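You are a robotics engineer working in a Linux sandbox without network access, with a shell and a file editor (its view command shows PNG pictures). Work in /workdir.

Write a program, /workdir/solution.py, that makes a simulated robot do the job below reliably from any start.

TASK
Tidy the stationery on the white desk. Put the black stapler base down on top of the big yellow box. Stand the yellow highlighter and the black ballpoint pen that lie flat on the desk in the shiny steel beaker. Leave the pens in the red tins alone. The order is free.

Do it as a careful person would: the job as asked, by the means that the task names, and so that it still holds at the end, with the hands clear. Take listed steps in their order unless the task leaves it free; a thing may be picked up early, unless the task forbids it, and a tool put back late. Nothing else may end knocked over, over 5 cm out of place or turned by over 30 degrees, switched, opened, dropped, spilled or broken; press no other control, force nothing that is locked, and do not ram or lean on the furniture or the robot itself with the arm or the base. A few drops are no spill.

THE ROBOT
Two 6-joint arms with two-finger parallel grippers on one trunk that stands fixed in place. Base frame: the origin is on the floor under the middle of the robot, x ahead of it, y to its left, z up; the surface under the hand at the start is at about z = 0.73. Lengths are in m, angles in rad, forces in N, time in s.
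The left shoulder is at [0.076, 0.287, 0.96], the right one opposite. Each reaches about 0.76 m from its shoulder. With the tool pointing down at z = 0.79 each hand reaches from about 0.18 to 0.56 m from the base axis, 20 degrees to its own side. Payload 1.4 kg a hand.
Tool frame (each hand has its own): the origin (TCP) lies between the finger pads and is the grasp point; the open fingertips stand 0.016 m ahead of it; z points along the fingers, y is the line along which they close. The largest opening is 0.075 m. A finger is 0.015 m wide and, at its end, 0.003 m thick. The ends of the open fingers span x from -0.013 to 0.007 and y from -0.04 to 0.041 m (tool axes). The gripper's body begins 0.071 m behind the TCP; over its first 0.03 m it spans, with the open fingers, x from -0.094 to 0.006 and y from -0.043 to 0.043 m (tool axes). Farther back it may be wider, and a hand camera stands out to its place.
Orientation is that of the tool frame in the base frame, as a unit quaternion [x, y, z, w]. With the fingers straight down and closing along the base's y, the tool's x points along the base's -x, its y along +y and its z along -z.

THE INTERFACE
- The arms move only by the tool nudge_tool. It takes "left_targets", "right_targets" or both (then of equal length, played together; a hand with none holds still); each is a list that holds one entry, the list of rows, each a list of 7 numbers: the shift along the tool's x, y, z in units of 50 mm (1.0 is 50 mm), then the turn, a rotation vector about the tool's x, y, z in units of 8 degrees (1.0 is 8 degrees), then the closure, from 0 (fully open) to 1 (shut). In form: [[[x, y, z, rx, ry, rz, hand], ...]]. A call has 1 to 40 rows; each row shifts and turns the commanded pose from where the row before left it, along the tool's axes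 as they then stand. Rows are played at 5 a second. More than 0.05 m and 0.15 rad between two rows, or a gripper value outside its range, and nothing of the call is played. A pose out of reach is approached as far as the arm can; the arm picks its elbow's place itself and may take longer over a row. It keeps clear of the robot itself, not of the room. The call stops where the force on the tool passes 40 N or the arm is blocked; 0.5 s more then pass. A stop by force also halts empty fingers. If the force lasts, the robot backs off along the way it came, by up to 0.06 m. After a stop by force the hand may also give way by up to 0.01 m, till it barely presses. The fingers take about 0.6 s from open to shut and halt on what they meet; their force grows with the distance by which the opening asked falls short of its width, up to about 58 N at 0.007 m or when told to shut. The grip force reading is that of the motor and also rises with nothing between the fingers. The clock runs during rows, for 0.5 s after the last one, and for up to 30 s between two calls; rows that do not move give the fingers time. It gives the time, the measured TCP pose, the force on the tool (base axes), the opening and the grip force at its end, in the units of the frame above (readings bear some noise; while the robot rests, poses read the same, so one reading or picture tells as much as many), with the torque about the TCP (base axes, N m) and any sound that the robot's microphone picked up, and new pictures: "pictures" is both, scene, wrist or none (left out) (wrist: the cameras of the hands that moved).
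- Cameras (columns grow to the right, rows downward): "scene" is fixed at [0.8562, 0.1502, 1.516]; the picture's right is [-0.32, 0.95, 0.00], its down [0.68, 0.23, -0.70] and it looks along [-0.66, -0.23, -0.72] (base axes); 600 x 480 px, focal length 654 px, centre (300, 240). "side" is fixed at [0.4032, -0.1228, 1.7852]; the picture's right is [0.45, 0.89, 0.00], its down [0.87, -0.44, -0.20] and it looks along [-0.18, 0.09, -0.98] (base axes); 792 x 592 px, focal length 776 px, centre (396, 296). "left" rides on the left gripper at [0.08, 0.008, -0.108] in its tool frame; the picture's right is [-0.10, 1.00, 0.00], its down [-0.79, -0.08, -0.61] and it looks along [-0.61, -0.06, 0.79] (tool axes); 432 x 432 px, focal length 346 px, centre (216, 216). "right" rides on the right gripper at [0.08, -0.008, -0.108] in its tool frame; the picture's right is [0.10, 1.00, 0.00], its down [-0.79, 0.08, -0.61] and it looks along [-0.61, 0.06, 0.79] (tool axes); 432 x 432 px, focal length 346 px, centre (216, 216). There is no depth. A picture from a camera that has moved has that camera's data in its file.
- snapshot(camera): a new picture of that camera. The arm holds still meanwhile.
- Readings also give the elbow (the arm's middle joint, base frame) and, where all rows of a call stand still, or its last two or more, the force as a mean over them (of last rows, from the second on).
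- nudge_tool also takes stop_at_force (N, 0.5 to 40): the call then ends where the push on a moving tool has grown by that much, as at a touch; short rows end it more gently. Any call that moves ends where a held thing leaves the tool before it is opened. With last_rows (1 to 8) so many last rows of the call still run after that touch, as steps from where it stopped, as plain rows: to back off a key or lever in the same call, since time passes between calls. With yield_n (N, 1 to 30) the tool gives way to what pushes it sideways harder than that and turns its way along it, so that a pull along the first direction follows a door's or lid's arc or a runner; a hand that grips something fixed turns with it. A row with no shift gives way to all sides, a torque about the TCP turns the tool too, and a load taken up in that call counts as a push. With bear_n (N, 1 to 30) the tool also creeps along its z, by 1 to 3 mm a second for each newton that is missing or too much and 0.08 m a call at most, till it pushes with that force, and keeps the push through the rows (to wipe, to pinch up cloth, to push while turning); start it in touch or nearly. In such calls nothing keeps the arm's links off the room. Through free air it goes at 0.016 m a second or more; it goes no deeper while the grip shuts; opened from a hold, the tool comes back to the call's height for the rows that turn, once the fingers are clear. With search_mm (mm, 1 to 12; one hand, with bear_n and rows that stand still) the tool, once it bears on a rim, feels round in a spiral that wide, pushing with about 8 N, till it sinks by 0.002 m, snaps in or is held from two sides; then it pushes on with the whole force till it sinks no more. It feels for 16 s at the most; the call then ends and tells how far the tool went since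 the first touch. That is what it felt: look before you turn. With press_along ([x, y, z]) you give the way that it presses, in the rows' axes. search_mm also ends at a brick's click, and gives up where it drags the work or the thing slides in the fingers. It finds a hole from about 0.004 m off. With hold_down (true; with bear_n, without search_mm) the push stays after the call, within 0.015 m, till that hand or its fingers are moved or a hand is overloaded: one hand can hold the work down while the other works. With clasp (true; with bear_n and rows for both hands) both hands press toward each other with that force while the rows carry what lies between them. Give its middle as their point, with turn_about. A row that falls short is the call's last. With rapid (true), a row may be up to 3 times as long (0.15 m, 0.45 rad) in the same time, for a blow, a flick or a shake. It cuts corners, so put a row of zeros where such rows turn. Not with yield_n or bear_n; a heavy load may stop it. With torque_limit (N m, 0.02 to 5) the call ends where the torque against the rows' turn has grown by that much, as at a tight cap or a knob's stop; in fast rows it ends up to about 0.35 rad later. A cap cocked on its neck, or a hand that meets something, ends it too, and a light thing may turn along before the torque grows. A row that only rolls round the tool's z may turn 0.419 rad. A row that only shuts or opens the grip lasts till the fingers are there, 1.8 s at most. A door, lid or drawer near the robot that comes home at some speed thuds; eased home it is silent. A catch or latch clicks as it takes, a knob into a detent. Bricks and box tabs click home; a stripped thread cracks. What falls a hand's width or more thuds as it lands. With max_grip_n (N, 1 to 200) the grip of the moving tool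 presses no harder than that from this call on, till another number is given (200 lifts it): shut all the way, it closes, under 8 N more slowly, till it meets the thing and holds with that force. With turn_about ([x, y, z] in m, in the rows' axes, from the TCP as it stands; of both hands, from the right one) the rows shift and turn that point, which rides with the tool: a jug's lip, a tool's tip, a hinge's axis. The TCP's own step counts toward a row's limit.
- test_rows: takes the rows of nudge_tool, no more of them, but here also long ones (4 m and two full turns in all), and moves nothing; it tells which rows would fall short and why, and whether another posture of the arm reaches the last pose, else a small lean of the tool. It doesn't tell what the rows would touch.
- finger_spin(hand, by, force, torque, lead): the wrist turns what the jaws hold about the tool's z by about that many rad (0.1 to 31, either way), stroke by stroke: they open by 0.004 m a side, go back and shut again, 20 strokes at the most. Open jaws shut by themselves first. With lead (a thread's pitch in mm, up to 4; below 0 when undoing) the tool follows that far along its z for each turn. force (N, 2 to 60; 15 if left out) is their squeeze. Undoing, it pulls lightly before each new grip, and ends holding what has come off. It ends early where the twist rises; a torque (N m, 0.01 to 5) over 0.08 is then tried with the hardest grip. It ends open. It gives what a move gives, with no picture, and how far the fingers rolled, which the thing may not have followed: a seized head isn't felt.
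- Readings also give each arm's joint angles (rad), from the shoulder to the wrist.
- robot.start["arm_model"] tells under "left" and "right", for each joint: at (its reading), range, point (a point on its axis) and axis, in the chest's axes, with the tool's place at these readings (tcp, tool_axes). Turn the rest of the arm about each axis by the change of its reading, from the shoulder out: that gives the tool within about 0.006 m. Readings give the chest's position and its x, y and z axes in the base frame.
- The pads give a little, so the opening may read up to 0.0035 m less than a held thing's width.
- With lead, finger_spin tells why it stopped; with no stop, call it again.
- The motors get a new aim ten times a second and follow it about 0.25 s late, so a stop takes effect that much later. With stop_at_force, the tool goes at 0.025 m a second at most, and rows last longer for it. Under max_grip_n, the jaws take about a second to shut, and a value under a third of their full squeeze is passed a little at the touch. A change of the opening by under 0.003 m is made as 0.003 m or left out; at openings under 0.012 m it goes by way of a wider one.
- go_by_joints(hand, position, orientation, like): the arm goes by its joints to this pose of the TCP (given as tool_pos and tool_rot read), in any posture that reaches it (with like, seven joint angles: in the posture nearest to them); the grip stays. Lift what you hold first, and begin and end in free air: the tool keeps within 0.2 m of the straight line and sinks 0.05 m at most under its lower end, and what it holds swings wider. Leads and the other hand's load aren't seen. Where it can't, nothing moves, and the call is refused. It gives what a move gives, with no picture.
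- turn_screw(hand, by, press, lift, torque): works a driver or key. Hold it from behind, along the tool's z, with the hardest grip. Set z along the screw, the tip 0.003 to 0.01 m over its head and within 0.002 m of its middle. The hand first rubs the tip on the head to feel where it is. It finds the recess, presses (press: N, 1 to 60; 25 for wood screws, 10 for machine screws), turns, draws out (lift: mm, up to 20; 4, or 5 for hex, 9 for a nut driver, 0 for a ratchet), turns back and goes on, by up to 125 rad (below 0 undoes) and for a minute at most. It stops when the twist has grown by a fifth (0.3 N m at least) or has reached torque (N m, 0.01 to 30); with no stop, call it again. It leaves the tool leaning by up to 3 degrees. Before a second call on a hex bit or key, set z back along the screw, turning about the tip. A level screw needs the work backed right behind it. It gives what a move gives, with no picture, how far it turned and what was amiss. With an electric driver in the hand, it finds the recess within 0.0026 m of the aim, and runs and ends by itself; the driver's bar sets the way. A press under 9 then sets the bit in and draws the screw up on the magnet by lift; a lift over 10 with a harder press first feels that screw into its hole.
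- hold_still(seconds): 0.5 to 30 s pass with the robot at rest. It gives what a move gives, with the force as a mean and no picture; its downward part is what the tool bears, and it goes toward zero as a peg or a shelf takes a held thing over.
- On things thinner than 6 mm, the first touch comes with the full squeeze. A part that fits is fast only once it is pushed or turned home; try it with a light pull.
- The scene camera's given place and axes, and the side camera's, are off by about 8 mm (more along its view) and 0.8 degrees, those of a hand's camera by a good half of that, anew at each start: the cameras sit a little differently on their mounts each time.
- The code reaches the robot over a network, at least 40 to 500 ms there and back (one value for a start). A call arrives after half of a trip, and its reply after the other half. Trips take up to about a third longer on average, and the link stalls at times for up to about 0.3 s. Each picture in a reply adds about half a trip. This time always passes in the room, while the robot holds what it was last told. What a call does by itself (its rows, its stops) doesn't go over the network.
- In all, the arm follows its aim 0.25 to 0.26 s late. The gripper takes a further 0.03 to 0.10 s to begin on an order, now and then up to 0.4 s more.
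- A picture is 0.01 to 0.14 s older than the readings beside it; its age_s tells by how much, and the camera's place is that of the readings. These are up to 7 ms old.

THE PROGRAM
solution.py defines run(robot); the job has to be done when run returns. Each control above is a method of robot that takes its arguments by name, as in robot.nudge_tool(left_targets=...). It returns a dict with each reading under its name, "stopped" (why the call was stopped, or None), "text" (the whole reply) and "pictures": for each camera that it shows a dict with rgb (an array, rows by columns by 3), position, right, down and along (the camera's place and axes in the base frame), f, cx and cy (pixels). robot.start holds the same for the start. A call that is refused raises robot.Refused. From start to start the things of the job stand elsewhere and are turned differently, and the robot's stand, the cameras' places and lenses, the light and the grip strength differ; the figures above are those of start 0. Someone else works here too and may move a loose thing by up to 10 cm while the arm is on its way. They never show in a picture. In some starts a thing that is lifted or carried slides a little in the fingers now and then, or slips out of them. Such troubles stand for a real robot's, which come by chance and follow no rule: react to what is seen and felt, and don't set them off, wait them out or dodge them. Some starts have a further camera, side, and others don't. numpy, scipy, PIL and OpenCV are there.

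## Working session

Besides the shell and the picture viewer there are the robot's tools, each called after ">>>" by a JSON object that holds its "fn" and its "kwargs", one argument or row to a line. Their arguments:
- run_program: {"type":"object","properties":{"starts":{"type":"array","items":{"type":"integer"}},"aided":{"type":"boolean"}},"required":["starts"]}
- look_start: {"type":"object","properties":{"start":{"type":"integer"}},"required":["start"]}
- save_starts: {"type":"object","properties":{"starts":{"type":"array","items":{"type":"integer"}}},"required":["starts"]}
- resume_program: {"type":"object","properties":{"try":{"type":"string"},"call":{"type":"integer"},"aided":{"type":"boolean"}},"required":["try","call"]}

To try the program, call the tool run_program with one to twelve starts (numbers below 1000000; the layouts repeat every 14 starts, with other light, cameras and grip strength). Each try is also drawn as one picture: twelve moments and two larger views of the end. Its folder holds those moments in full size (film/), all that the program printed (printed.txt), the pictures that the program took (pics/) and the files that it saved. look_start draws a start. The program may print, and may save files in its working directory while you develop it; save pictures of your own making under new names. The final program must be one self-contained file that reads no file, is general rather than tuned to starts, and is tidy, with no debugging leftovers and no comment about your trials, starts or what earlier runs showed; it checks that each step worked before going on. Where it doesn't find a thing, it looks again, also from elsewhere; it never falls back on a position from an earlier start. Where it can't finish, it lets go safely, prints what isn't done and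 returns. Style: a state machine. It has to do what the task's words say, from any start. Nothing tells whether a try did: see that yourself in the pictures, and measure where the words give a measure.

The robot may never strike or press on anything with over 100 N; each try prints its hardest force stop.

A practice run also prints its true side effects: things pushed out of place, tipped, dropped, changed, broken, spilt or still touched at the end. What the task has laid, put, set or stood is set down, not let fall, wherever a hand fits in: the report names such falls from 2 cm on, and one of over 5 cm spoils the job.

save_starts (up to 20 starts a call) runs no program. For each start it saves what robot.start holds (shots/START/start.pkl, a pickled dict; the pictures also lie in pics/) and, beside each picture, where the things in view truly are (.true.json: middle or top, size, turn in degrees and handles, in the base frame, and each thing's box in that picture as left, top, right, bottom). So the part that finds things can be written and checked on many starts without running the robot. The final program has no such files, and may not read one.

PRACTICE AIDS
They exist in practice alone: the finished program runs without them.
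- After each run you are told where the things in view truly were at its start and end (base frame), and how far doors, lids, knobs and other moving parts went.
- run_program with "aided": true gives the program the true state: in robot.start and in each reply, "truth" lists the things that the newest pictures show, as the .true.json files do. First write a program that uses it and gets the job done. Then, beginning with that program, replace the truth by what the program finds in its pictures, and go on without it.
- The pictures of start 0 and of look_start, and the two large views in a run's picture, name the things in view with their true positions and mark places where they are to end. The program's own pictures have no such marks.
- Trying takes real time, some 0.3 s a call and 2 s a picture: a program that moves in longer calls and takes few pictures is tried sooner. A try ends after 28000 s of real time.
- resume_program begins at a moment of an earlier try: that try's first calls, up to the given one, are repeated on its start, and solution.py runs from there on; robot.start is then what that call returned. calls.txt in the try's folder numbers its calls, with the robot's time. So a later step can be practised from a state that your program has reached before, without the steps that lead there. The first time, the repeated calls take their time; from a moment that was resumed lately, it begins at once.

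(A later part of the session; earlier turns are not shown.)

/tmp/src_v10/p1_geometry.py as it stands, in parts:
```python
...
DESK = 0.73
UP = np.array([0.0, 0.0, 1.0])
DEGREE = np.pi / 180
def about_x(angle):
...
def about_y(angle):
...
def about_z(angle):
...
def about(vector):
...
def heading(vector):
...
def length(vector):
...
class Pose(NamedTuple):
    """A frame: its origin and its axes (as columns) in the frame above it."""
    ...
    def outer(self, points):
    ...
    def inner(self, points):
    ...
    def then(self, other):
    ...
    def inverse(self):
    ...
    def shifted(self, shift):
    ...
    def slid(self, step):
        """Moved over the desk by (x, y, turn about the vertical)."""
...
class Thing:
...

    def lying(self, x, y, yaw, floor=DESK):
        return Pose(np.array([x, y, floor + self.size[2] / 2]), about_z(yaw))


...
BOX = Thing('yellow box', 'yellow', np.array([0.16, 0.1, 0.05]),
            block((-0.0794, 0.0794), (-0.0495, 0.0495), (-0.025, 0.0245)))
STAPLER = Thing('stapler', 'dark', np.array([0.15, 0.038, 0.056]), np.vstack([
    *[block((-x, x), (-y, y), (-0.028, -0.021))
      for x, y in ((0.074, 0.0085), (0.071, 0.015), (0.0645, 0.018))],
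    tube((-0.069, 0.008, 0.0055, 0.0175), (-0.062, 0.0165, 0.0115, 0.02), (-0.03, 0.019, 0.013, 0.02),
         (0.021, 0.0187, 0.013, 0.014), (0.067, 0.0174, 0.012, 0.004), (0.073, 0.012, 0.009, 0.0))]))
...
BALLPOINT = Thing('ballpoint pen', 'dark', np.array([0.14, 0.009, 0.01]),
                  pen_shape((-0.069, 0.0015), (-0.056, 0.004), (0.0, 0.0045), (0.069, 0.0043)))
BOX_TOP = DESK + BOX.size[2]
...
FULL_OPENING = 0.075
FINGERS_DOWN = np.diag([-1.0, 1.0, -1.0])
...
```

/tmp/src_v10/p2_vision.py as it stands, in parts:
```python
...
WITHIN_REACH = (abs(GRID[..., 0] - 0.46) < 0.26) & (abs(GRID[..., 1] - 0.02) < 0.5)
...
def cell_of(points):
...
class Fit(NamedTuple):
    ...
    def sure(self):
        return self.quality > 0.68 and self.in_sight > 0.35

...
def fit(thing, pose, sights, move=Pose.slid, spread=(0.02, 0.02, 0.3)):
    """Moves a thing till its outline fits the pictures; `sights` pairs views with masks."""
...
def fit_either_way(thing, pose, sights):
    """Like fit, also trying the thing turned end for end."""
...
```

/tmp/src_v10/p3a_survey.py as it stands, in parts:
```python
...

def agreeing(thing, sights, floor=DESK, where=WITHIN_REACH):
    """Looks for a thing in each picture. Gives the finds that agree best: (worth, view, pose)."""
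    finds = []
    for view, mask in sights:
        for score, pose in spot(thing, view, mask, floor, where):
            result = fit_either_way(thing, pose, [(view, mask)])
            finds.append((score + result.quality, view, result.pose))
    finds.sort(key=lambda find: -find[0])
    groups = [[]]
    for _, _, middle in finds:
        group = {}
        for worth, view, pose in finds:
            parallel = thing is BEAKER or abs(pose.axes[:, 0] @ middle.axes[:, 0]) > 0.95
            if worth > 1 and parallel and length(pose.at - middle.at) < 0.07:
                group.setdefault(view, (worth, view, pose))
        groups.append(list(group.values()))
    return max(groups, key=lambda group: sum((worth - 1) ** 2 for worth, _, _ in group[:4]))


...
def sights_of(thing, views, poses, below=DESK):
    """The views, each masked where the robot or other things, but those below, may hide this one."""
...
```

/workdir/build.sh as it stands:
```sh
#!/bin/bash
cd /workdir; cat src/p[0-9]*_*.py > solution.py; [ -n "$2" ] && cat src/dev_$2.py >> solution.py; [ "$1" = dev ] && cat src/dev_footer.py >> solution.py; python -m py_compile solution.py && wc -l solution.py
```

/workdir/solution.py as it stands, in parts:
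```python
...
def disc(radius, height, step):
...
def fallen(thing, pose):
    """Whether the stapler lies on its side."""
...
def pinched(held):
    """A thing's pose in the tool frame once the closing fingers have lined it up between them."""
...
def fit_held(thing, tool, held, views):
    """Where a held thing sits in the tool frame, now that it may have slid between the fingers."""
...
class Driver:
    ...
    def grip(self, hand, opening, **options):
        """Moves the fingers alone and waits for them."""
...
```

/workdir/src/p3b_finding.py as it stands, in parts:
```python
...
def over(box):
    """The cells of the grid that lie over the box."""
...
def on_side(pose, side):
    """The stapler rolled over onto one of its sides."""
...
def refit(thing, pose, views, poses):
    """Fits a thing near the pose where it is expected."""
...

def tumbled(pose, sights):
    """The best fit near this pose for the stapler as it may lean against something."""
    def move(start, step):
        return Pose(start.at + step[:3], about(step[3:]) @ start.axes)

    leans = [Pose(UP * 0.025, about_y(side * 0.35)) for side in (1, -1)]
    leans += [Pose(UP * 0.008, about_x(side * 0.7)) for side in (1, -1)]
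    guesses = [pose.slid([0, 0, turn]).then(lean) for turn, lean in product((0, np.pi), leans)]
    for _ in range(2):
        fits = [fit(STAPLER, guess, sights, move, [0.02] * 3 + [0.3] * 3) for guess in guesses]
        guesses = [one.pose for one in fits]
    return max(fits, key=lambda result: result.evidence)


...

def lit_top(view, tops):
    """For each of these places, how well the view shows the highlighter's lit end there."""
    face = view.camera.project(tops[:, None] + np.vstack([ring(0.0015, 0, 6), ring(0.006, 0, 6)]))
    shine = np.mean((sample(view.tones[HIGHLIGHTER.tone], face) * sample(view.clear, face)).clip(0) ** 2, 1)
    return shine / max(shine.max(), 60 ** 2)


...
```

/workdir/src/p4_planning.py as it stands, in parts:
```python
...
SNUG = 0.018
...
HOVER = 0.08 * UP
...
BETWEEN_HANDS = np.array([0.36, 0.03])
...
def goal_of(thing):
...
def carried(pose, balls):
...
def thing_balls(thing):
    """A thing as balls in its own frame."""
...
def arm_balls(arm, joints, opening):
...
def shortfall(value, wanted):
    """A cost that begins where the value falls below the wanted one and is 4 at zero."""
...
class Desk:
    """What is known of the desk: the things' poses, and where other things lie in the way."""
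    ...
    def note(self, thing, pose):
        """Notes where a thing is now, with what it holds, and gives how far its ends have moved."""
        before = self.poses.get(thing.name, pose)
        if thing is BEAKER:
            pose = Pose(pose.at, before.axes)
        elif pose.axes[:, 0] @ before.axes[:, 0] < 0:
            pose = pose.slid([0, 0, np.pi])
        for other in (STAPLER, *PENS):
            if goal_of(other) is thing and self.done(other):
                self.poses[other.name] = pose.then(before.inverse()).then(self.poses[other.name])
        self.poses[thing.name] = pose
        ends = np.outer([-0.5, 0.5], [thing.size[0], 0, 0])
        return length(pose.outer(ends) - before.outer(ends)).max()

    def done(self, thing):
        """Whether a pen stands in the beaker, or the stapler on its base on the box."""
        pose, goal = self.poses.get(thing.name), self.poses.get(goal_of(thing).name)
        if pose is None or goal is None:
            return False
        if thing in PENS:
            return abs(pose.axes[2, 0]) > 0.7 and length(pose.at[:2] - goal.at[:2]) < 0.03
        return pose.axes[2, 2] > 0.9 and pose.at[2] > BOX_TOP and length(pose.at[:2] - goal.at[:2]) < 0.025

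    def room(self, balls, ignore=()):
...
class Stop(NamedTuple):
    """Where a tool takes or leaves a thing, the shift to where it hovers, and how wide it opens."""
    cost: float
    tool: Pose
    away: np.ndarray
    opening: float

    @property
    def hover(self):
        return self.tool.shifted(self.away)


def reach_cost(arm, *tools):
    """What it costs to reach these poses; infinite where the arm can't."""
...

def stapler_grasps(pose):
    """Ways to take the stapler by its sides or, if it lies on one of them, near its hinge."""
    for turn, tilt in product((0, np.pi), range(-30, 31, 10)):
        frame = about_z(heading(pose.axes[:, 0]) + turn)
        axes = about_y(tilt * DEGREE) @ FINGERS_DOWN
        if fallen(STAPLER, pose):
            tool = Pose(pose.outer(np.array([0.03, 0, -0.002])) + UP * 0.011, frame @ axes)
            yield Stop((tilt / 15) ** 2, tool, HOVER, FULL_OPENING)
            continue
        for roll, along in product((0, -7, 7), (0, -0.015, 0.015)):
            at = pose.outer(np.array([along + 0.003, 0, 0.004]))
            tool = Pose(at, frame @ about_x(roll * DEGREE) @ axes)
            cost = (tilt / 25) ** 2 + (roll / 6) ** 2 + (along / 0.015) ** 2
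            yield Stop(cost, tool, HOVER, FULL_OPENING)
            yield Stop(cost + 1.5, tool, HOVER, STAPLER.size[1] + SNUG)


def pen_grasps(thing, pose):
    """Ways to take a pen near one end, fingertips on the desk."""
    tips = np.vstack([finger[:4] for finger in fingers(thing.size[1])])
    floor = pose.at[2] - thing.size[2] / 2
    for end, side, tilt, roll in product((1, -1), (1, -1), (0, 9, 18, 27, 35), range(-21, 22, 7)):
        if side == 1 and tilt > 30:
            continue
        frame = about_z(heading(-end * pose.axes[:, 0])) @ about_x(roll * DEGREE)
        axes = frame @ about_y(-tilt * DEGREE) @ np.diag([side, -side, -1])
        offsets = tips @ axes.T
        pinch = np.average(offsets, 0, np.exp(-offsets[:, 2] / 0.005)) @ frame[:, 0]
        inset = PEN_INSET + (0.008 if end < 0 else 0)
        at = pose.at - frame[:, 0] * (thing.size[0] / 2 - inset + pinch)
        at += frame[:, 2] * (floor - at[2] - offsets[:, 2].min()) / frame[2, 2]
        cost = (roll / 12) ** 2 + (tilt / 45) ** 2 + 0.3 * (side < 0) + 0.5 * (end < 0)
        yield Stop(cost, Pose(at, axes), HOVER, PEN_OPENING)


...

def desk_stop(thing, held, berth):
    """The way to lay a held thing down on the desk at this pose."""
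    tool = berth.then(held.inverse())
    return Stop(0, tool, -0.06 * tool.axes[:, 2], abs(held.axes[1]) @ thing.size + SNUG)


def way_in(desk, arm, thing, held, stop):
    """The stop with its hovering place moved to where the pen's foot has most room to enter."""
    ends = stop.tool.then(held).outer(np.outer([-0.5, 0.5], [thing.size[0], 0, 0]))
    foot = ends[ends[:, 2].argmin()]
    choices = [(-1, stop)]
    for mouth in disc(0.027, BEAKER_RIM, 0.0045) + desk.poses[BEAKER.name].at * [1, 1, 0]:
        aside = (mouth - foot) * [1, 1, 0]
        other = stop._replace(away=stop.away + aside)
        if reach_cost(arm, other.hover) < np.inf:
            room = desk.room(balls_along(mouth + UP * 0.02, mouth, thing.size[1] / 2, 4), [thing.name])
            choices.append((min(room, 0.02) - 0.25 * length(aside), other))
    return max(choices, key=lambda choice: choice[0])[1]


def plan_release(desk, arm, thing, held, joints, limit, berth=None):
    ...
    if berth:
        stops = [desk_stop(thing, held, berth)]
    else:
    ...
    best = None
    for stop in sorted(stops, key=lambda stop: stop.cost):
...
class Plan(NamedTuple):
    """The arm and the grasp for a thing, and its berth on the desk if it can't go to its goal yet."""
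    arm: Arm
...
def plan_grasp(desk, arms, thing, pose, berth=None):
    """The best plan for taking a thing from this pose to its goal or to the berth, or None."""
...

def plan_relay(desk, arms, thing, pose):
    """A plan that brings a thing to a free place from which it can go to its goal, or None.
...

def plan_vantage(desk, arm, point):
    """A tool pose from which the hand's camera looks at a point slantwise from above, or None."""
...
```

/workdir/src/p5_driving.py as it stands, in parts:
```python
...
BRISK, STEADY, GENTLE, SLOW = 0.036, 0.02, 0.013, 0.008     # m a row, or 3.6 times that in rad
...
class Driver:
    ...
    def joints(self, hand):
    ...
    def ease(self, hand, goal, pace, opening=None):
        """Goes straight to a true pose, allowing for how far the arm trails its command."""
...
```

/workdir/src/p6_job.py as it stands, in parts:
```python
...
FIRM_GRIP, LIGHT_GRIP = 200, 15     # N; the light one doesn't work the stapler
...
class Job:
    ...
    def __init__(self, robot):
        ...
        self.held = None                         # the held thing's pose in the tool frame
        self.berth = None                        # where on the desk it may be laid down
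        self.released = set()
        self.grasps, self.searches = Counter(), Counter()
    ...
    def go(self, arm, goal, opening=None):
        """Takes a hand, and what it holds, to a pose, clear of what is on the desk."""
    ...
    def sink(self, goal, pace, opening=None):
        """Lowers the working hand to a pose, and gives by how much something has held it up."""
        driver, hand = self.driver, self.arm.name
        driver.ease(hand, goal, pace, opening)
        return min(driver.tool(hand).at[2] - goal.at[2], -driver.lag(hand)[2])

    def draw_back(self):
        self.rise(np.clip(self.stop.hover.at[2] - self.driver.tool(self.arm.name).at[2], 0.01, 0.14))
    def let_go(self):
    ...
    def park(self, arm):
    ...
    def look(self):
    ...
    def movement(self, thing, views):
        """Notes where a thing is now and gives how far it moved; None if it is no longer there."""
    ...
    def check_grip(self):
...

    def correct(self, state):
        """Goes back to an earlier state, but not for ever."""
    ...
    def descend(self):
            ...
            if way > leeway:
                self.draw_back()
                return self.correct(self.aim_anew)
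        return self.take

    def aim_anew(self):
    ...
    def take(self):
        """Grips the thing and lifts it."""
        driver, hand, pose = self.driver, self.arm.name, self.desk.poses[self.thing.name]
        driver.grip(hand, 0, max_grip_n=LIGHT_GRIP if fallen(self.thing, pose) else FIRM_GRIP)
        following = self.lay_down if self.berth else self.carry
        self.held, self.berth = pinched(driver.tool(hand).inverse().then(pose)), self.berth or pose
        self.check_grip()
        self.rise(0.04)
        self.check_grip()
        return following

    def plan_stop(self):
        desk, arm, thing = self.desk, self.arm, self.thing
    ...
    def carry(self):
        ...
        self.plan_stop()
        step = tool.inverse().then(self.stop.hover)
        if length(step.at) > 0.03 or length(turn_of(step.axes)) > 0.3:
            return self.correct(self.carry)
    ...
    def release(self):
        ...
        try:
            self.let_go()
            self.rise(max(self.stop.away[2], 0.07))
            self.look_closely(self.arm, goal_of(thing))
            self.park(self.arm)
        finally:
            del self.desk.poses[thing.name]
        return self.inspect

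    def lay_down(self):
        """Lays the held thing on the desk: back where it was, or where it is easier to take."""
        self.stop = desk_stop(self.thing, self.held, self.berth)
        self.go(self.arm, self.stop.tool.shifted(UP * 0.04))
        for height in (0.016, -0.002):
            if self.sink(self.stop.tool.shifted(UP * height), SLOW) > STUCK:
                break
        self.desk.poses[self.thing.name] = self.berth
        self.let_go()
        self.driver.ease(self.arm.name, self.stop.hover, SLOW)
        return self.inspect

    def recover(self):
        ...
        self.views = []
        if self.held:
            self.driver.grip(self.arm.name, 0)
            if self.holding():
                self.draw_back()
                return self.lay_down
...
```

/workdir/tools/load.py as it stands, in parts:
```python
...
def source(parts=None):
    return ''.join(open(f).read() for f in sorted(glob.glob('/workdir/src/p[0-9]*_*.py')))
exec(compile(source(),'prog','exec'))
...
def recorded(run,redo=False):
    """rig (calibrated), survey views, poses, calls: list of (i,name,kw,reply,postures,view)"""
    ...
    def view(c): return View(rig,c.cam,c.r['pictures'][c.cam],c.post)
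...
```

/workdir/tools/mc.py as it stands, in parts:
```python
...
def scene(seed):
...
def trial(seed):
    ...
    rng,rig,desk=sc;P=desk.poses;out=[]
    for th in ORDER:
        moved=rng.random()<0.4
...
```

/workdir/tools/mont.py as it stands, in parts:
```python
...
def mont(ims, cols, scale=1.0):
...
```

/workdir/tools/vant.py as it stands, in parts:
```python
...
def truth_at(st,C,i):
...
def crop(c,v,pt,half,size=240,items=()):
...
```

```bash
cd /workdir && python - <<'E'
def sub(p,*pairs):
    p='/workdir/src/'+p;s=open(p).read()
    for a,b in pairs:
        assert s.count(a)==1,(p,a,s.count(a));s=s.replace(a,b)
    open(p,'w').write(s)
def between(p,a,b,new):
    p='/workdir/src/'+p;s=open(p).read();i=s.index(a);j=s.index(b,i)
    open(p,'w').write(s[:i]+new+s[j:])
between('p3b_finding.py','def tumbled','def lit_top','''def fit_leaning(pose, sights):
    """The best fit for the stapler near a level pose, if it leans against something there."""
    def move(start, step):
        return Pose(start.at + step[:3], about(step[3:]) @ start.axes)

    leans = [Pose(UP * 0.03, about_y(side * 0.45)) for side in (1, -1)]
    leans += [Pose(UP * 0.01, about_x(side * 0.7)) for side in (1, -1)]
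    level = STAPLER.lying(*pose.at[:2], heading(pose.axes[:, 0]))
    guesses = [level.slid([0, 0, turn]).then(lean) for turn, lean in product((0, np.pi), leans)]
    for keep in (4, 2, 1):
        fits = [fit(STAPLER, guess, sights, move, [0.02] * 3 + [0.3] * 3) for guess in guesses]
        fits.sort(key=lambda result: -result.evidence)
        guesses = [result.pose for result in fits[:keep]]
    return fits[0]


def locate(thing, views, poses, bare):
    """The best fit for a thing that lies on the bare part of the desk or on the box, or None."""
    results = []
    floors = [(DESK, bare)]
    if thing in (STAPLER, BALLPOINT) and BOX.name in poses:
        floors.append((BOX_TOP, over(poses[BOX.name])))
    for floor, where in floors:
        sights = sights_of(thing, views, poses, below=floor)
        for _, _, pose in agreeing(thing, sights, floor, where)[:2]:
            guesses = [pose, on_side(pose, 1), on_side(pose, -1)] if thing is STAPLER else [pose]
            fits = [fit_either_way(thing, guess, sights) for guess in guesses]
            results += [one for one in fits if where[cell_of(one.pose.outer(thing.points))].mean() > 0.6]
    if thing.name in poses:
        results.append(refit(thing, poses[thing.name], views, poses))
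    if thing is STAPLER and not any(result.sure for result in results):
        sights = sights_of(thing, views, poses, below=BOX_TOP)
        for _, _, pose in agreeing(thing, sights, DESK + 0.025, bare, least=0.6)[:2]:
            results.append(fit_leaning(pose, sights))
    return max(results, key=lambda result: result.evidence, default=None)


''')
sub('p3a_survey.py',("def agreeing(thing, sights, floor=DESK, where=WITHIN_REACH):","def agreeing(thing, sights, floor=DESK, where=WITHIN_REACH, least=1.0):"),
("if worth > 1 and","if worth > least and"),("sum((worth - 1) ** 2","sum((worth - least) ** 2"))
E
cd tools; cat > t_lean.py <<'E'
exec(open('/workdir/tools/vant.py').read().split("if __name__")[0])
ims=[]
for spec in sys.argv[1:]:
    run,a,b=spec.split(':');st,rig,P,C,view,k=recorded(run)
    desk=Desk(P,[view(c) for c in C[:k+1] if c.cam])
    g=[c for c in C[int(a):int(b)] if c.cam];V=[view(c) for c in g]
    T=truth_at(st,C,g[-1].i);P=dict(P);del P['stapler']
    P['yellow box']=locate(BOX,V,P,desk.bare).pose
    t0=time.time();r=locate(STAPLER,V,P,desk.bare)
    print(spec,len(V),'true',*T['stapler'][:3],'est',r and f'{r.pose.outer(np.array([0,0,-0.012])).round(3)} {np.degrees(heading(r.pose.axes[:,0])):.0f} {np.degrees(np.arccos(r.pose.axes[2,2])):.0f} {r.in_sight:.2f} {r.quality:.2f}',f'{time.time()-t0:.0f}s')
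    for c,v in list(zip(g,V))[-2:]: ims.append(crop(c,v,T['stapler'][0]+UP*.01,0.12,260,[(r.pose.outer(STAPLER.points),(0,0,255))] if r else []))
cv2.imwrite('/workdir/view/a.png',mont(ims,4,1.0))
E
python t_lean.py 011_start4:61:64 011_start4:64:102 011_start8:61:64 011_start8:64:102 011_start3:61:64 011_start1:61:64 011_start7:125:128 011_start5:61:64
```

```text
011_start4:61:64 2 true [0.317 0.208 0.784] 131.0 35 est [0.306 0.211 0.766] -47 30 2.00 0.64 1s
011_start4:64:102 18 true [0.317 0.208 0.784] 131.0 35 est [0.319 0.212 0.784] 131 36 6.42 0.70 5s
011_start8:61:64 2 true [0.387 0.206 0.783] -97.0 32 est [0.386 0.21  0.785] -97 33 2.00 0.83 1s
011_start8:64:102 18 true [0.387 0.206 0.783] -97.0 32 est [0.386 0.21  0.784] -97 33 8.08 0.76 5s
011_start3:61:64 2 true [0.36  0.223 0.749] 158.0 91 est [0.357 0.225 0.747] 159 91 2.00 0.70 1s
011_start1:61:64 2 true [0.34  0.082 0.749] -11.0 91 est [0.336 0.083 0.749] -11 90 1.93 0.64 1s
011_start7:125:128 2 true [ 0.312 -0.051  0.749] -157.0 91 est [ 0.297 -0.036  0.749] -152 90 1.81 0.56 1s
011_start5:61:64 2 true [0.326 0.194 0.746] -5.0 0 est [0.323 0.197 0.746] -5 0 1.22 0.91 0s
```

View /workdir/view/a.png

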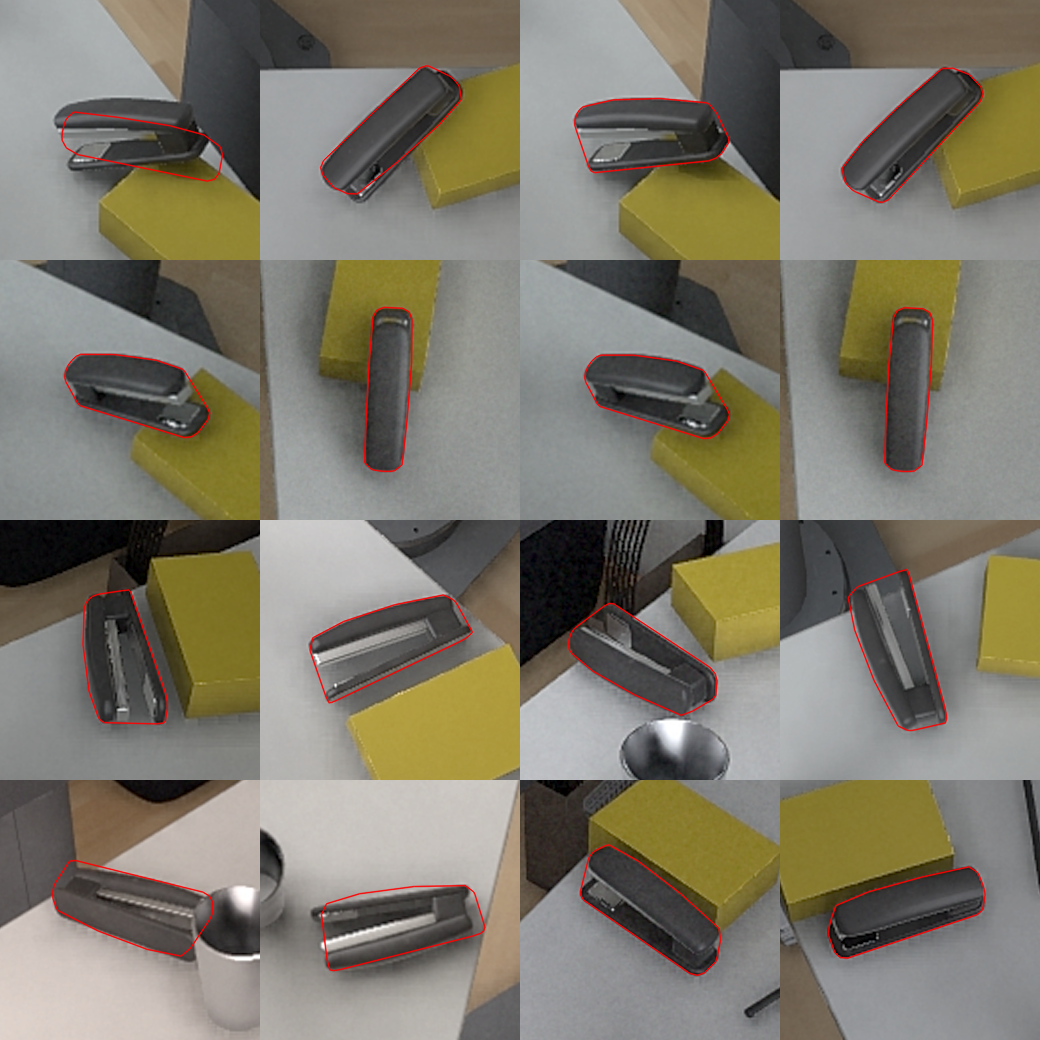

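```bash
cd /workdir && cat > tools/ed.py <<'E'
def sub(p,*pairs):
    p='/workdir/src/'+p;s=open(p).read()
    for a,b in pairs:
        assert s.count(a)==1,(p,a,s.count(a));s=s.replace(a,b)
    open(p,'w').write(s)
def between(p,a,b,new):
    p='/workdir/src/'+p;s=open(p).read();i=s.index(a);j=s.index(b,i)
    open(p,'w').write(s[:i]+new+s[j:])
E
cd tools && python - <<'E'
from ed import *
sub('p2_vision.py',("return self.quality > 0.68 and self.in_sight > 0.35","return self.quality > np.interp(self.in_sight, (2, 4), (0.68, 0.56)) and self.in_sight > 0.35"))
sub('p1_geometry.py',('''    def lying(self''','''    @property
    def ends(self):
        return np.outer([-0.5, 0.5], [self.size[0], 0, 0])

    def lying(self'''))
sub('p4_planning.py',
('''        ends = np.outer([-0.5, 0.5], [thing.size[0], 0, 0])
        return length(pose.outer(ends) - before.outer(ends)).max()
''','''        return length(pose.outer(thing.ends) - before.outer(thing.ends)).max()
'''),
('''    ends = stop.tool.then(held).outer(np.outer([-0.5, 0.5], [thing.size[0], 0, 0]))
''','''    ends = stop.tool.then(held).outer(thing.ends)
'''),
('''        return pose.axes[2, 2] > 0.9 and pose.at[2] > BOX_TOP and length(pose.at[:2] - goal.at[:2]) < 0.025
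''','''        overhang = abs(goal.inner(pose.outer(thing.ends))) - BOX.size / 2
        return pose.axes[2, 2] > 0.97 and pose.at[2] > BOX_TOP and overhang[:, :2].max() < 0.012
'''),
('''    """The way to lay a held thing down on the desk at this pose."""''','''    """The way to lay a held thing down at this pose."""'''),
('def desk_stop','def berth_stop'),('[desk_stop','[berth_stop'),
('''    """The arm and the grasp for a thing, and its berth on the desk if it can't go to its goal yet."""''',
 '''    """The arm and the grasp for a thing, and its berth on the way if it can't go straight to its goal."""'''))
between('p4_planning.py','def stapler_grasps','def pen_grasps','''def stapler_grasps(pose):
    """Ways to take the stapler by its sides or, if it lies on one of them, near its hinge."""
    snug = STAPLER.size[1] + SNUG
    for turn, tilt in product((0, np.pi), range(-30, 31, 10)):
        frame = about_z(heading(pose.axes[:, 0]) + turn)
        pitched = about_y(tilt * DEGREE) @ FINGERS_DOWN
        if fallen(STAPLER, pose):
            at = pose.outer(np.array([0.045, 0, -0.004])) + UP * 0.008
            yield Stop((tilt / 15) ** 2, Pose(at, frame @ pitched), HOVER, FULL_OPENING)
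            continue
        for roll, along in product(range(-14, 15, 7), (0, -0.015, 0.015, -0.04, 0.04)):
            cost = (tilt / 25) ** 2 + (roll / 7) ** 2 + abs(along) / 0.012
            axes = frame @ about_x(roll * DEGREE) @ pitched
            for more, height, opening in (0, 0.004, FULL_OPENING), (1.5, 0.004, snug), (3, 0.014, snug):
                at = pose.outer(np.array([along + 0.003, 0, height]))
                yield Stop(cost + more, Pose(at, axes), HOVER, opening)


''')
between('p4_planning.py','def plan_relay','def plan_vantage','''def free_places(desk, thing):
    """For each direction, the thing's pose on a free part of the desk between the hands."""
    for yaw in np.arange(0, 2 * np.pi, 30 * DEGREE):
        choices = []
        for shift in disc(0.21, 0, 0.035):
            place = thing.lying(*(BETWEEN_HANDS + shift[:2]), yaw)
            balls = carried(place, thing_balls(thing))
            room = desk.room(carried(place.shifted(UP * 0.03), thing_balls(thing)), [thing.name])
            if room > 0.025 and desk.bare[cell_of(balls)].all():
                choices.append((length(shift) - 5 * room, place))
        if choices:
            yield min(choices, key=lambda choice: choice[0])[1]


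def ledges(box):
    """Poses of the stapler on the box with its hinge end over an edge, so that a finger fits under it."""
    for side, aside, skew in product(range(4), (0, -1, 1), (0, -20, 20)):
        deep, wide = np.roll(BOX.size[:2] / 2, side)
        edge = box.outer(about_z(side * np.pi / 2) @ [deep, aside * (wide - 0.035), 0])
        yaw = heading(box.axes[:, 0]) + side * np.pi / 2 + skew * DEGREE
        yield STAPLER.lying(*(edge - 0.023 * about_z(yaw)[:, 0])[:2], yaw, BOX_TOP)


def plan_relay(desk, arms, thing, pose):
    """A plan that brings a thing to a berth from which it can go to its goal, or None."""
    best, least = None, np.inf
    for berth in ledges(desk.poses[BOX.name]) if fallen(thing, pose) else free_places(desk, thing):
        first = plan_grasp(desk, arms, thing, pose, berth)
        second = first and first.grasp.cost < least and plan_grasp(desk, arms, thing, berth)
        if second and first.grasp.cost + second.grasp.cost < least:
            best, least = first, first.grasp.cost + second.grasp.cost
    return best


''')
sub('p6_job.py',
('200, 15 ','200, 25 '),
('''        self.berth = None                        # where on the desk it may be laid down
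''','''        self.source = self.berth = None          # where it lay, and where it is to rest on its way
'''),
('''        driver, hand, pose = self.driver, self.arm.name, self.desk.poses[self.thing.name]
        driver.grip(hand, 0, max_grip_n=LIGHT_GRIP if fallen(self.thing, pose) else FIRM_GRIP)
        following = self.lay_down if self.berth else self.carry
        self.held, self.berth = pinched(driver.tool(hand).inverse().then(pose)), self.berth or pose
''','''        driver, hand = self.driver, self.arm.name
        self.source = self.desk.poses[self.thing.name]
        driver.grip(hand, 0, max_grip_n=LIGHT_GRIP if fallen(self.thing, self.source) else FIRM_GRIP)
        self.held = pinched(driver.tool(hand).inverse().then(self.source))
'''),
("        return following\n","        return self.lay_down if self.berth else self.carry\n"),
('''    def correct(self, state):''','''    def check_hold(self):
        """Sees how the thing sits in the hand now, and gives the views."""
        self.check_grip()
        views, tool = self.look(), self.driver.tool(self.arm.name)
        self.held = fit_held(self.thing, tool, self.held, views)
        self.desk.poses[self.thing.name] = tool.then(self.held)
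        return views

    def correct(self, state):'''),
('''        self.check_grip()
        views, tool = self.look(), self.driver.tool(self.arm.name)
        self.held = fit_held(thing, tool, self.held, views)
        self.desk.poses[thing.name] = tool.then(self.held)
        if self.movement(goal_of(thing), views) is None:
''','''        if self.movement(goal_of(thing), self.check_hold()) is None:
'''),
("        step = tool.inverse().then(self.stop.hover)\n","        step = self.driver.tool(self.arm.name).inverse().then(self.stop.hover)\n"),
('''                self.draw_back()
                return self.lay_down
''','''                self.draw_back()
                self.berth = self.source
                return self.lay_down
'''),
('''        if self.held:
            with suppress(Trouble):
''','''        if self.held:
            self.berth = self.source
            with suppress(Trouble):
'''))
between('p6_job.py','    def lay_down','        for height in (0.016, -0.002)','''    def lay_down(self):
        """Lays the held thing down at its berth: back where it was, or where it is easier to take."""
        self.go(self.arm, self.berth.then(self.held.inverse()).shifted(UP * 0.03))
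        self.check_hold()
        self.stop = berth_stop(self.thing, self.held, self.berth)
''')
E
cd ..; ./build.sh; awk 'length>110' solution.py; cd tools; sed -i 's/    for th in ORDER:/    for th in ORDER[2:] if FALL else ORDER:/' mc.py; time FALL=1 python mc.py "range(40)" | cut -c1-130;  time python mc.py "[24,115,4,69,7,39]" | head -9
```

```text
1560 solution.py
high 0 none 0 cost pct [0. 0. 0. 0.] room<4mm 0
ball 0 none 0 cost pct [0. 0. 0. 0.] room<4mm 0
stap 40 none 8 cost pct [ 8.5 21.2 99.  99. ] room<4mm 13
99.0 0.000 0.000 (9, 'stap', True, [0.32, -0.02], 26, [0.45, 0.23])
99.0 0.000 0.000 (10, 'stap', True, [0.36, 0.1], -28, [0.32, 0.26])
99.0 0.000 0.000 (14, 'stap', False, [0.47, 0.08], -173, [0.44, 0.24])
99.0 0.000 0.000 (16, 'stap', False, [0.35, 0.06], 9, [0.39, 0.25])
99.0 0.000 0.000 (26, 'stap', False, [0.45, 0.1], -140, [0.38, 0.22])
99.0 0.000 0.000 (28, 'stap', True, [0.3, -0.06], -152, [0.44, 0.31])
99.0 0.000 0.000 (31, 'stap', False, [0.45, -0.03], 170, [0.45, 0.2])
99.0 0.000 0.000 (36, 'stap', True, [0.38, 0.15], -155, [0.32, 0.25])
21.2 0.007 -0.005 (29, 'stap', False, [0.37, 0.01], 9, [0.34, 0.21], 'relay', 'right', [0.28, 0.21], 1)
17.3 0.025 -0.004 (1, 'stap', True, [0.46, 0.07], -140, [0.46, 0.23], 'relay', 'left', [0.52, 0.23], 1)
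16.0 -0.000 0.001 (35, 'stap', False, [0.42, -0.05], -88, [0.37, 0.32], 'relay', 'right', [0.4, 0.26], 1)
14.7 0.019 -0.001 (3, 'stap', False, [0.39, -0.04], -65, [0.39, 0.2], 'relay', 'left', [0.45, 0.21], 1)
14.3 0.025 -0.002 (20, 'stap', False, [0.38, 0.06], 108, [0.38, 0.25], 'relay', 'right', [0.44, 0.25], 1)
14.1 0.025 -0.001 (4, 'stap', False, [0.41, 0.12], -169, [0.46, 0.26], 'relay', 'right', [0.41, 0.24], 1)
13.8 0.012 -0.002 (38, 'stap', False, [0.39, -0.04], 30, [0.38, 0.22], 'relay', 'right', [0.34, 0.26], 1)
13.2 -0.003 0.008 (13, 'stap', False, [0.43, -0.07], 5, [0.45, 0.31], 'relay', 'right', [0.48, 0.26], 1)
12.1 0.025 -0.001 (15, 'stap', False, [0.41, 0.13], 7, [0.41, 0.3], 'relay', 'left', [0.46, 0.3], 0)
9.3 0.024 0.001 (24, 'stap', True, [0.42, -0.03], -132, [0.35, 0.25], 'relay', 'right', [0.33, 0.19], 2)
9.2 0.025 0.003 (37, 'stap', True, [0.44, 0.05], -179, [0.42, 0.28], 'relay', 'right', [0.46, 0.27], 1)
9.1 0.021 0.003 (32, 'stap', True, [0.36, -0.05], -142, [0.46, 0.28], 'relay', 'right', [0.42, 0.28], 1)
8.5 0.025 0.002 (17, 'stap', True, [0.38, 0.04], 155, [0.44, 0.21], 'relay', 'right', [0.46, 0.19], 1)
8.3 0.011 0.007 (18, 'stap', False, [0.29, -0.0], -65, [0.36, 0.29], 'relay', 'right', [0.39, 0.24], 1)
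8.0 0.019 0.004 (6, 'stap', False, [0.44, -0.0], -87, [0.39, 0.24], 'relay', 'left', [0.43, 0.2], 1)
7.1 0.013 0.004 (27, 'stap', False, [0.35, 0.13], -43, [0.42, 0.23], 'relay', 'right', [0.44, 0.22], 1)
high 6 none 0 cost pct [2.  3.4 3.7 3.7] room<4mm 0
ball 6 none 0 cost pct [3.9 4.2 4.6 4.8] room<4mm 0
stap 6 none 0 cost pct [5.3 7.4 7.9 7.9] room<4mm 0
7.9 0.010 0.014 (69, 'stap', True, [0.36, -0.0], 3, [0.39, 0.26])
7.9 0.017 0.014 (115, 'stap', False, [0.48, -0.07], 47, [0.42, 0.27])
5.7 0.006 0.015 (7, 'stap', False, [0.39, -0.01], 112, [0.4, 0.32])
5.3 0.011 0.014 (4, 'stap', True, [0.42, 0.05], -169, [0.46, 0.26])
5.1 0.013 0.012 (4, 'ball', False, [0.6, 0.36], -77, [0.43, -0.02])
4.2 0.011 0.019 (115, 'ball', False, [0.51, 0.15], -104, [0.43, -0.0])
real	0m17.406s
user	0m33.302s
sys	0m0.095s

real	0m24.086s
user	0m45.423s
sys	0m0.131s
```

```bash
cd /workdir/tools && cat > mc3.py <<'E'
exec(open('/workdir/tools/mc.py').read().split("if __name__")[0])
rng,rig,desk=scene(9);a=rig.arms['left'];print(a.low,a.high)
for seed in (9,10,14,16,26,28,31,36):
    rng,rig,desk=scene(seed);box=desk.poses[BOX.name]
    for side in (1,-1):
        pose=on_side(desk.poses['stapler'],side);row=[]
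        for lean in (0,12,20):
            best=[]
            for arm in rig.arms.values():
                for g in stapler_grasps(pose):
                    held=pinched(g.tool.inverse().then(pose));src=reach_cost(arm,g.tool,g.hover)<99
                    for b in ledges(box):
                        b=b.then(Pose(UP*0.019*np.sin(lean*DEGREE),about_x(side*lean*DEGREE)))
                        s=berth_stop(STAPLER,held,b);c=reach_cost(arm,s.tool,s.hover)
                        if c<99:
                            B=arm_balls(arm,arm.joints(s.tool),s.opening);r=desk.room(B,['stapler']);best.append((c+2*shortfall(r,0.012)+g.cost,src,r))
            m=lambda l:f'{min(l)[0]:.1f}' if l else '-'
            row.append(f'lean {lean}: n {len(best)} any {m(best)} src {m([b for b in best if b[1]])}')
        print(seed,side,' | '.join(row))
E
python mc3.py
```

```text
[-2.583 -1.536  0.035 -1.536  0.035 -2.059] [3.019 2.059 3.054 1.536 3.107 2.059]
9 1 lean 0: n 87 any 11.6 src 11.6 | lean 12: n 192 any 0.0 src 0.0 | lean 20: n 228 any 0.0 src 0.0
9 -1 lean 0: n 105 any 27.2 src 27.2 | lean 12: n 182 any 2.9 src 2.9 | lean 20: n 204 any 0.0 src 0.0
10 1 lean 0: n 156 any 13.8 src 34.6 | lean 12: n 240 any 0.1 src 0.1 | lean 20: n 245 any 0.0 src 0.0
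10 -1 lean 0: n 95 any 10.1 src 63.6 | lean 12: n 191 any 0.0 src 0.9 | lean 20: n 203 any 0.0 src 1.5
14 1 lean 0: n 95 any 6.4 src 63.7 | lean 12: n 179 any 0.0 src 4.2 | lean 20: n 194 any 0.0 src 1.5
14 -1 lean 0: n 89 any 5.0 src 39.3 | lean 12: n 211 any 0.0 src 4.4 | lean 20: n 232 any 0.0 src 1.5
16 1 lean 0: n 113 any 32.2 src 32.2 | lean 12: n 201 any 0.3 src 0.3 | lean 20: n 212 any 0.0 src 0.0
16 -1 lean 0: n 78 any 11.8 src 12.8 | lean 12: n 189 any 0.0 src 0.0 | lean 20: n 200 any 0.0 src 0.0
26 1 lean 0: n 86 any 26.4 src 26.4 | lean 12: n 201 any 0.1 src 0.1 | lean 20: n 217 any 0.0 src 0.0
26 -1 lean 0: n 67 any 6.2 src 26.8 | lean 12: n 194 any 0.0 src 0.0 | lean 20: n 215 any 0.0 src 0.0
28 1 lean 0: n 58 any 0.0 src 6.1 | lean 12: n 110 any 0.2 src 0.2 | lean 20: n 127 any 0.0 src 0.0
28 -1 lean 0: n 108 any 1.0 src 6.2 | lean 12: n 180 any 0.0 src 0.0 | lean 20: n 198 any 0.0 src 0.0
31 1 lean 0: n 71 any 12.2 src 46.0 | lean 12: n 174 any 0.0 src 6.4 | lean 20: n 205 any 0.0 src 1.5
31 -1 lean 0: n 82 any 3.7 src 29.5 | lean 12: n 199 any 0.0 src 4.0 | lean 20: n 245 any 0.0 src 1.5
36 1 lean 0: n 65 any 52.8 src 62.2 | lean 12: n 197 any 2.0 src 2.0 | lean 20: n 226 any 0.8 src 0.8
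36 -1 lean 0: n 125 any 10.1 src 23.3 | lean 12: n 237 any 2.1 src 2.1 | lean 20: n 249 any 0.0 src 0.5
```

```bash
cd /workdir/tools && python - <<'E'
from ed import *
between('p4_planning.py','def ledges','def plan_relay','''def ledges(box, pose):
    """Poses that all but right the fallen stapler on the box, a finger under its overhanging hinge end."""
    lean = Pose(UP * 0.004, about_x(np.sign(pose.axes[2, 1]) * 13 * DEGREE))
    for side, aside, skew in product(range(4), (0, -1, 1), (0, -20, 20)):
        deep, wide = np.roll(BOX.size[:2] / 2, side)
        edge = box.outer(about_z(side * np.pi / 2) @ [deep, aside * (wide - 0.04), 0])
        yaw = heading(box.axes[:, 0]) + side * np.pi / 2 + skew * DEGREE
        yield STAPLER.lying(*(edge - 0.023 * about_z(yaw)[:, 0])[:2], yaw, BOX_TOP).then(lean)


''')
sub('p4_planning.py',("ledges(desk.poses[BOX.name]) if","ledges(desk.poses[BOX.name], pose) if"))
sub('p6_job.py',("""        self.desk.poses[self.thing.name] = self.berth
        self.let_go()
        self.driver.ease(self.arm.name, self.stop.hover, SLOW)
        return self.inspect
""","""        self.let_go()
        self.driver.ease(self.arm.name, self.stop.hover, SLOW)
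        self.desk.poses[self.thing.name] = self.berth
        self.park(self.arm)
        del self.desk.poses[self.thing.name]
        return self.inspect
"""))
E
time FALL=1 python mc.py "range(40)" | cut -c1-130 | head -12; cd ..; ./build.sh dev accident
```

```text
high 0 none 0 cost pct [0. 0. 0. 0.] room<4mm 0
ball 0 none 0 cost pct [0. 0. 0. 0.] room<4mm 0
stap 40 none 0 cost pct [ 0.8  4.3  7.6 12.2] room<4mm 4
19.6 -0.007 0.012 (10, 'stap', True, [0.36, 0.1], -28, [0.32, 0.26], 'relay', 'left', [0.35, 0.31], 1)
14.4 -0.001 0.008 (9, 'stap', True, [0.32, -0.02], 26, [0.45, 0.23], 'relay', 'left', [0.47, 0.21], 1)
12.2 -0.003 0.011 (13, 'stap', False, [0.43, -0.07], 5, [0.45, 0.31], 'relay', 'right', [0.49, 0.27], 1)
11.3 -0.001 0.019 (35, 'stap', False, [0.42, -0.05], -88, [0.37, 0.32], 'relay', 'left', [0.41, 0.32], 1)
7.6 0.009 0.006 (31, 'stap', False, [0.45, -0.03], 170, [0.45, 0.2], 'relay', 'right', [0.42, 0.23], 2)
6.4 0.006 0.007 (3, 'stap', False, [0.39, -0.04], -65, [0.39, 0.2], 'relay', 'left', [0.45, 0.21], 1)
4.9 0.025 0.005 (4, 'stap', False, [0.41, 0.12], -169, [0.46, 0.26], 'relay', 'right', [0.41, 0.23], 3)
4.8 0.010 0.006 (14, 'stap', False, [0.47, 0.08], -173, [0.44, 0.24], 'relay', 'right', [0.42, 0.19], 2)
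4.3 0.025 0.014 (34, 'stap', False, [0.36, 0.12], 37, [0.29, 0.31], 'relay', 'right', [0.33, 0.27], 1)
1647 solution.py
real	0m36.833s
user	1m10.589s
sys	0m0.108s
```

```bash
cd /workdir && ls && cat build.sh && wc -l src/* && cat src/dev_accident.py && cat src/dev_footer.py
```

```text
__pycache__
build.sh
pics
runs
shots
solution.py
src
start0
tools
view
#!/bin/bash
cd /workdir; cat src/p[0-9]*_*.py > solution.py; [ -n "$2" ] && cat src/dev_$2.py >> solution.py; [ "$1" = dev ] && cat src/dev_footer.py >> solution.py; python -m py_compile solution.py && wc -l solution.py
      0 src/__pycache__
     26 src/dev_accident.py
     58 src/dev_footer.py
     50 src/geo.py
    250 src/p1_geometry.py
    273 src/p2_vision.py
    108 src/p3a_survey.py
    127 src/p3b_finding.py
    367 src/p4_planning.py
     85 src/p5_driving.py
    353 src/p6_job.py
   1697 totalwc: src/__pycache__: Is a directory
```

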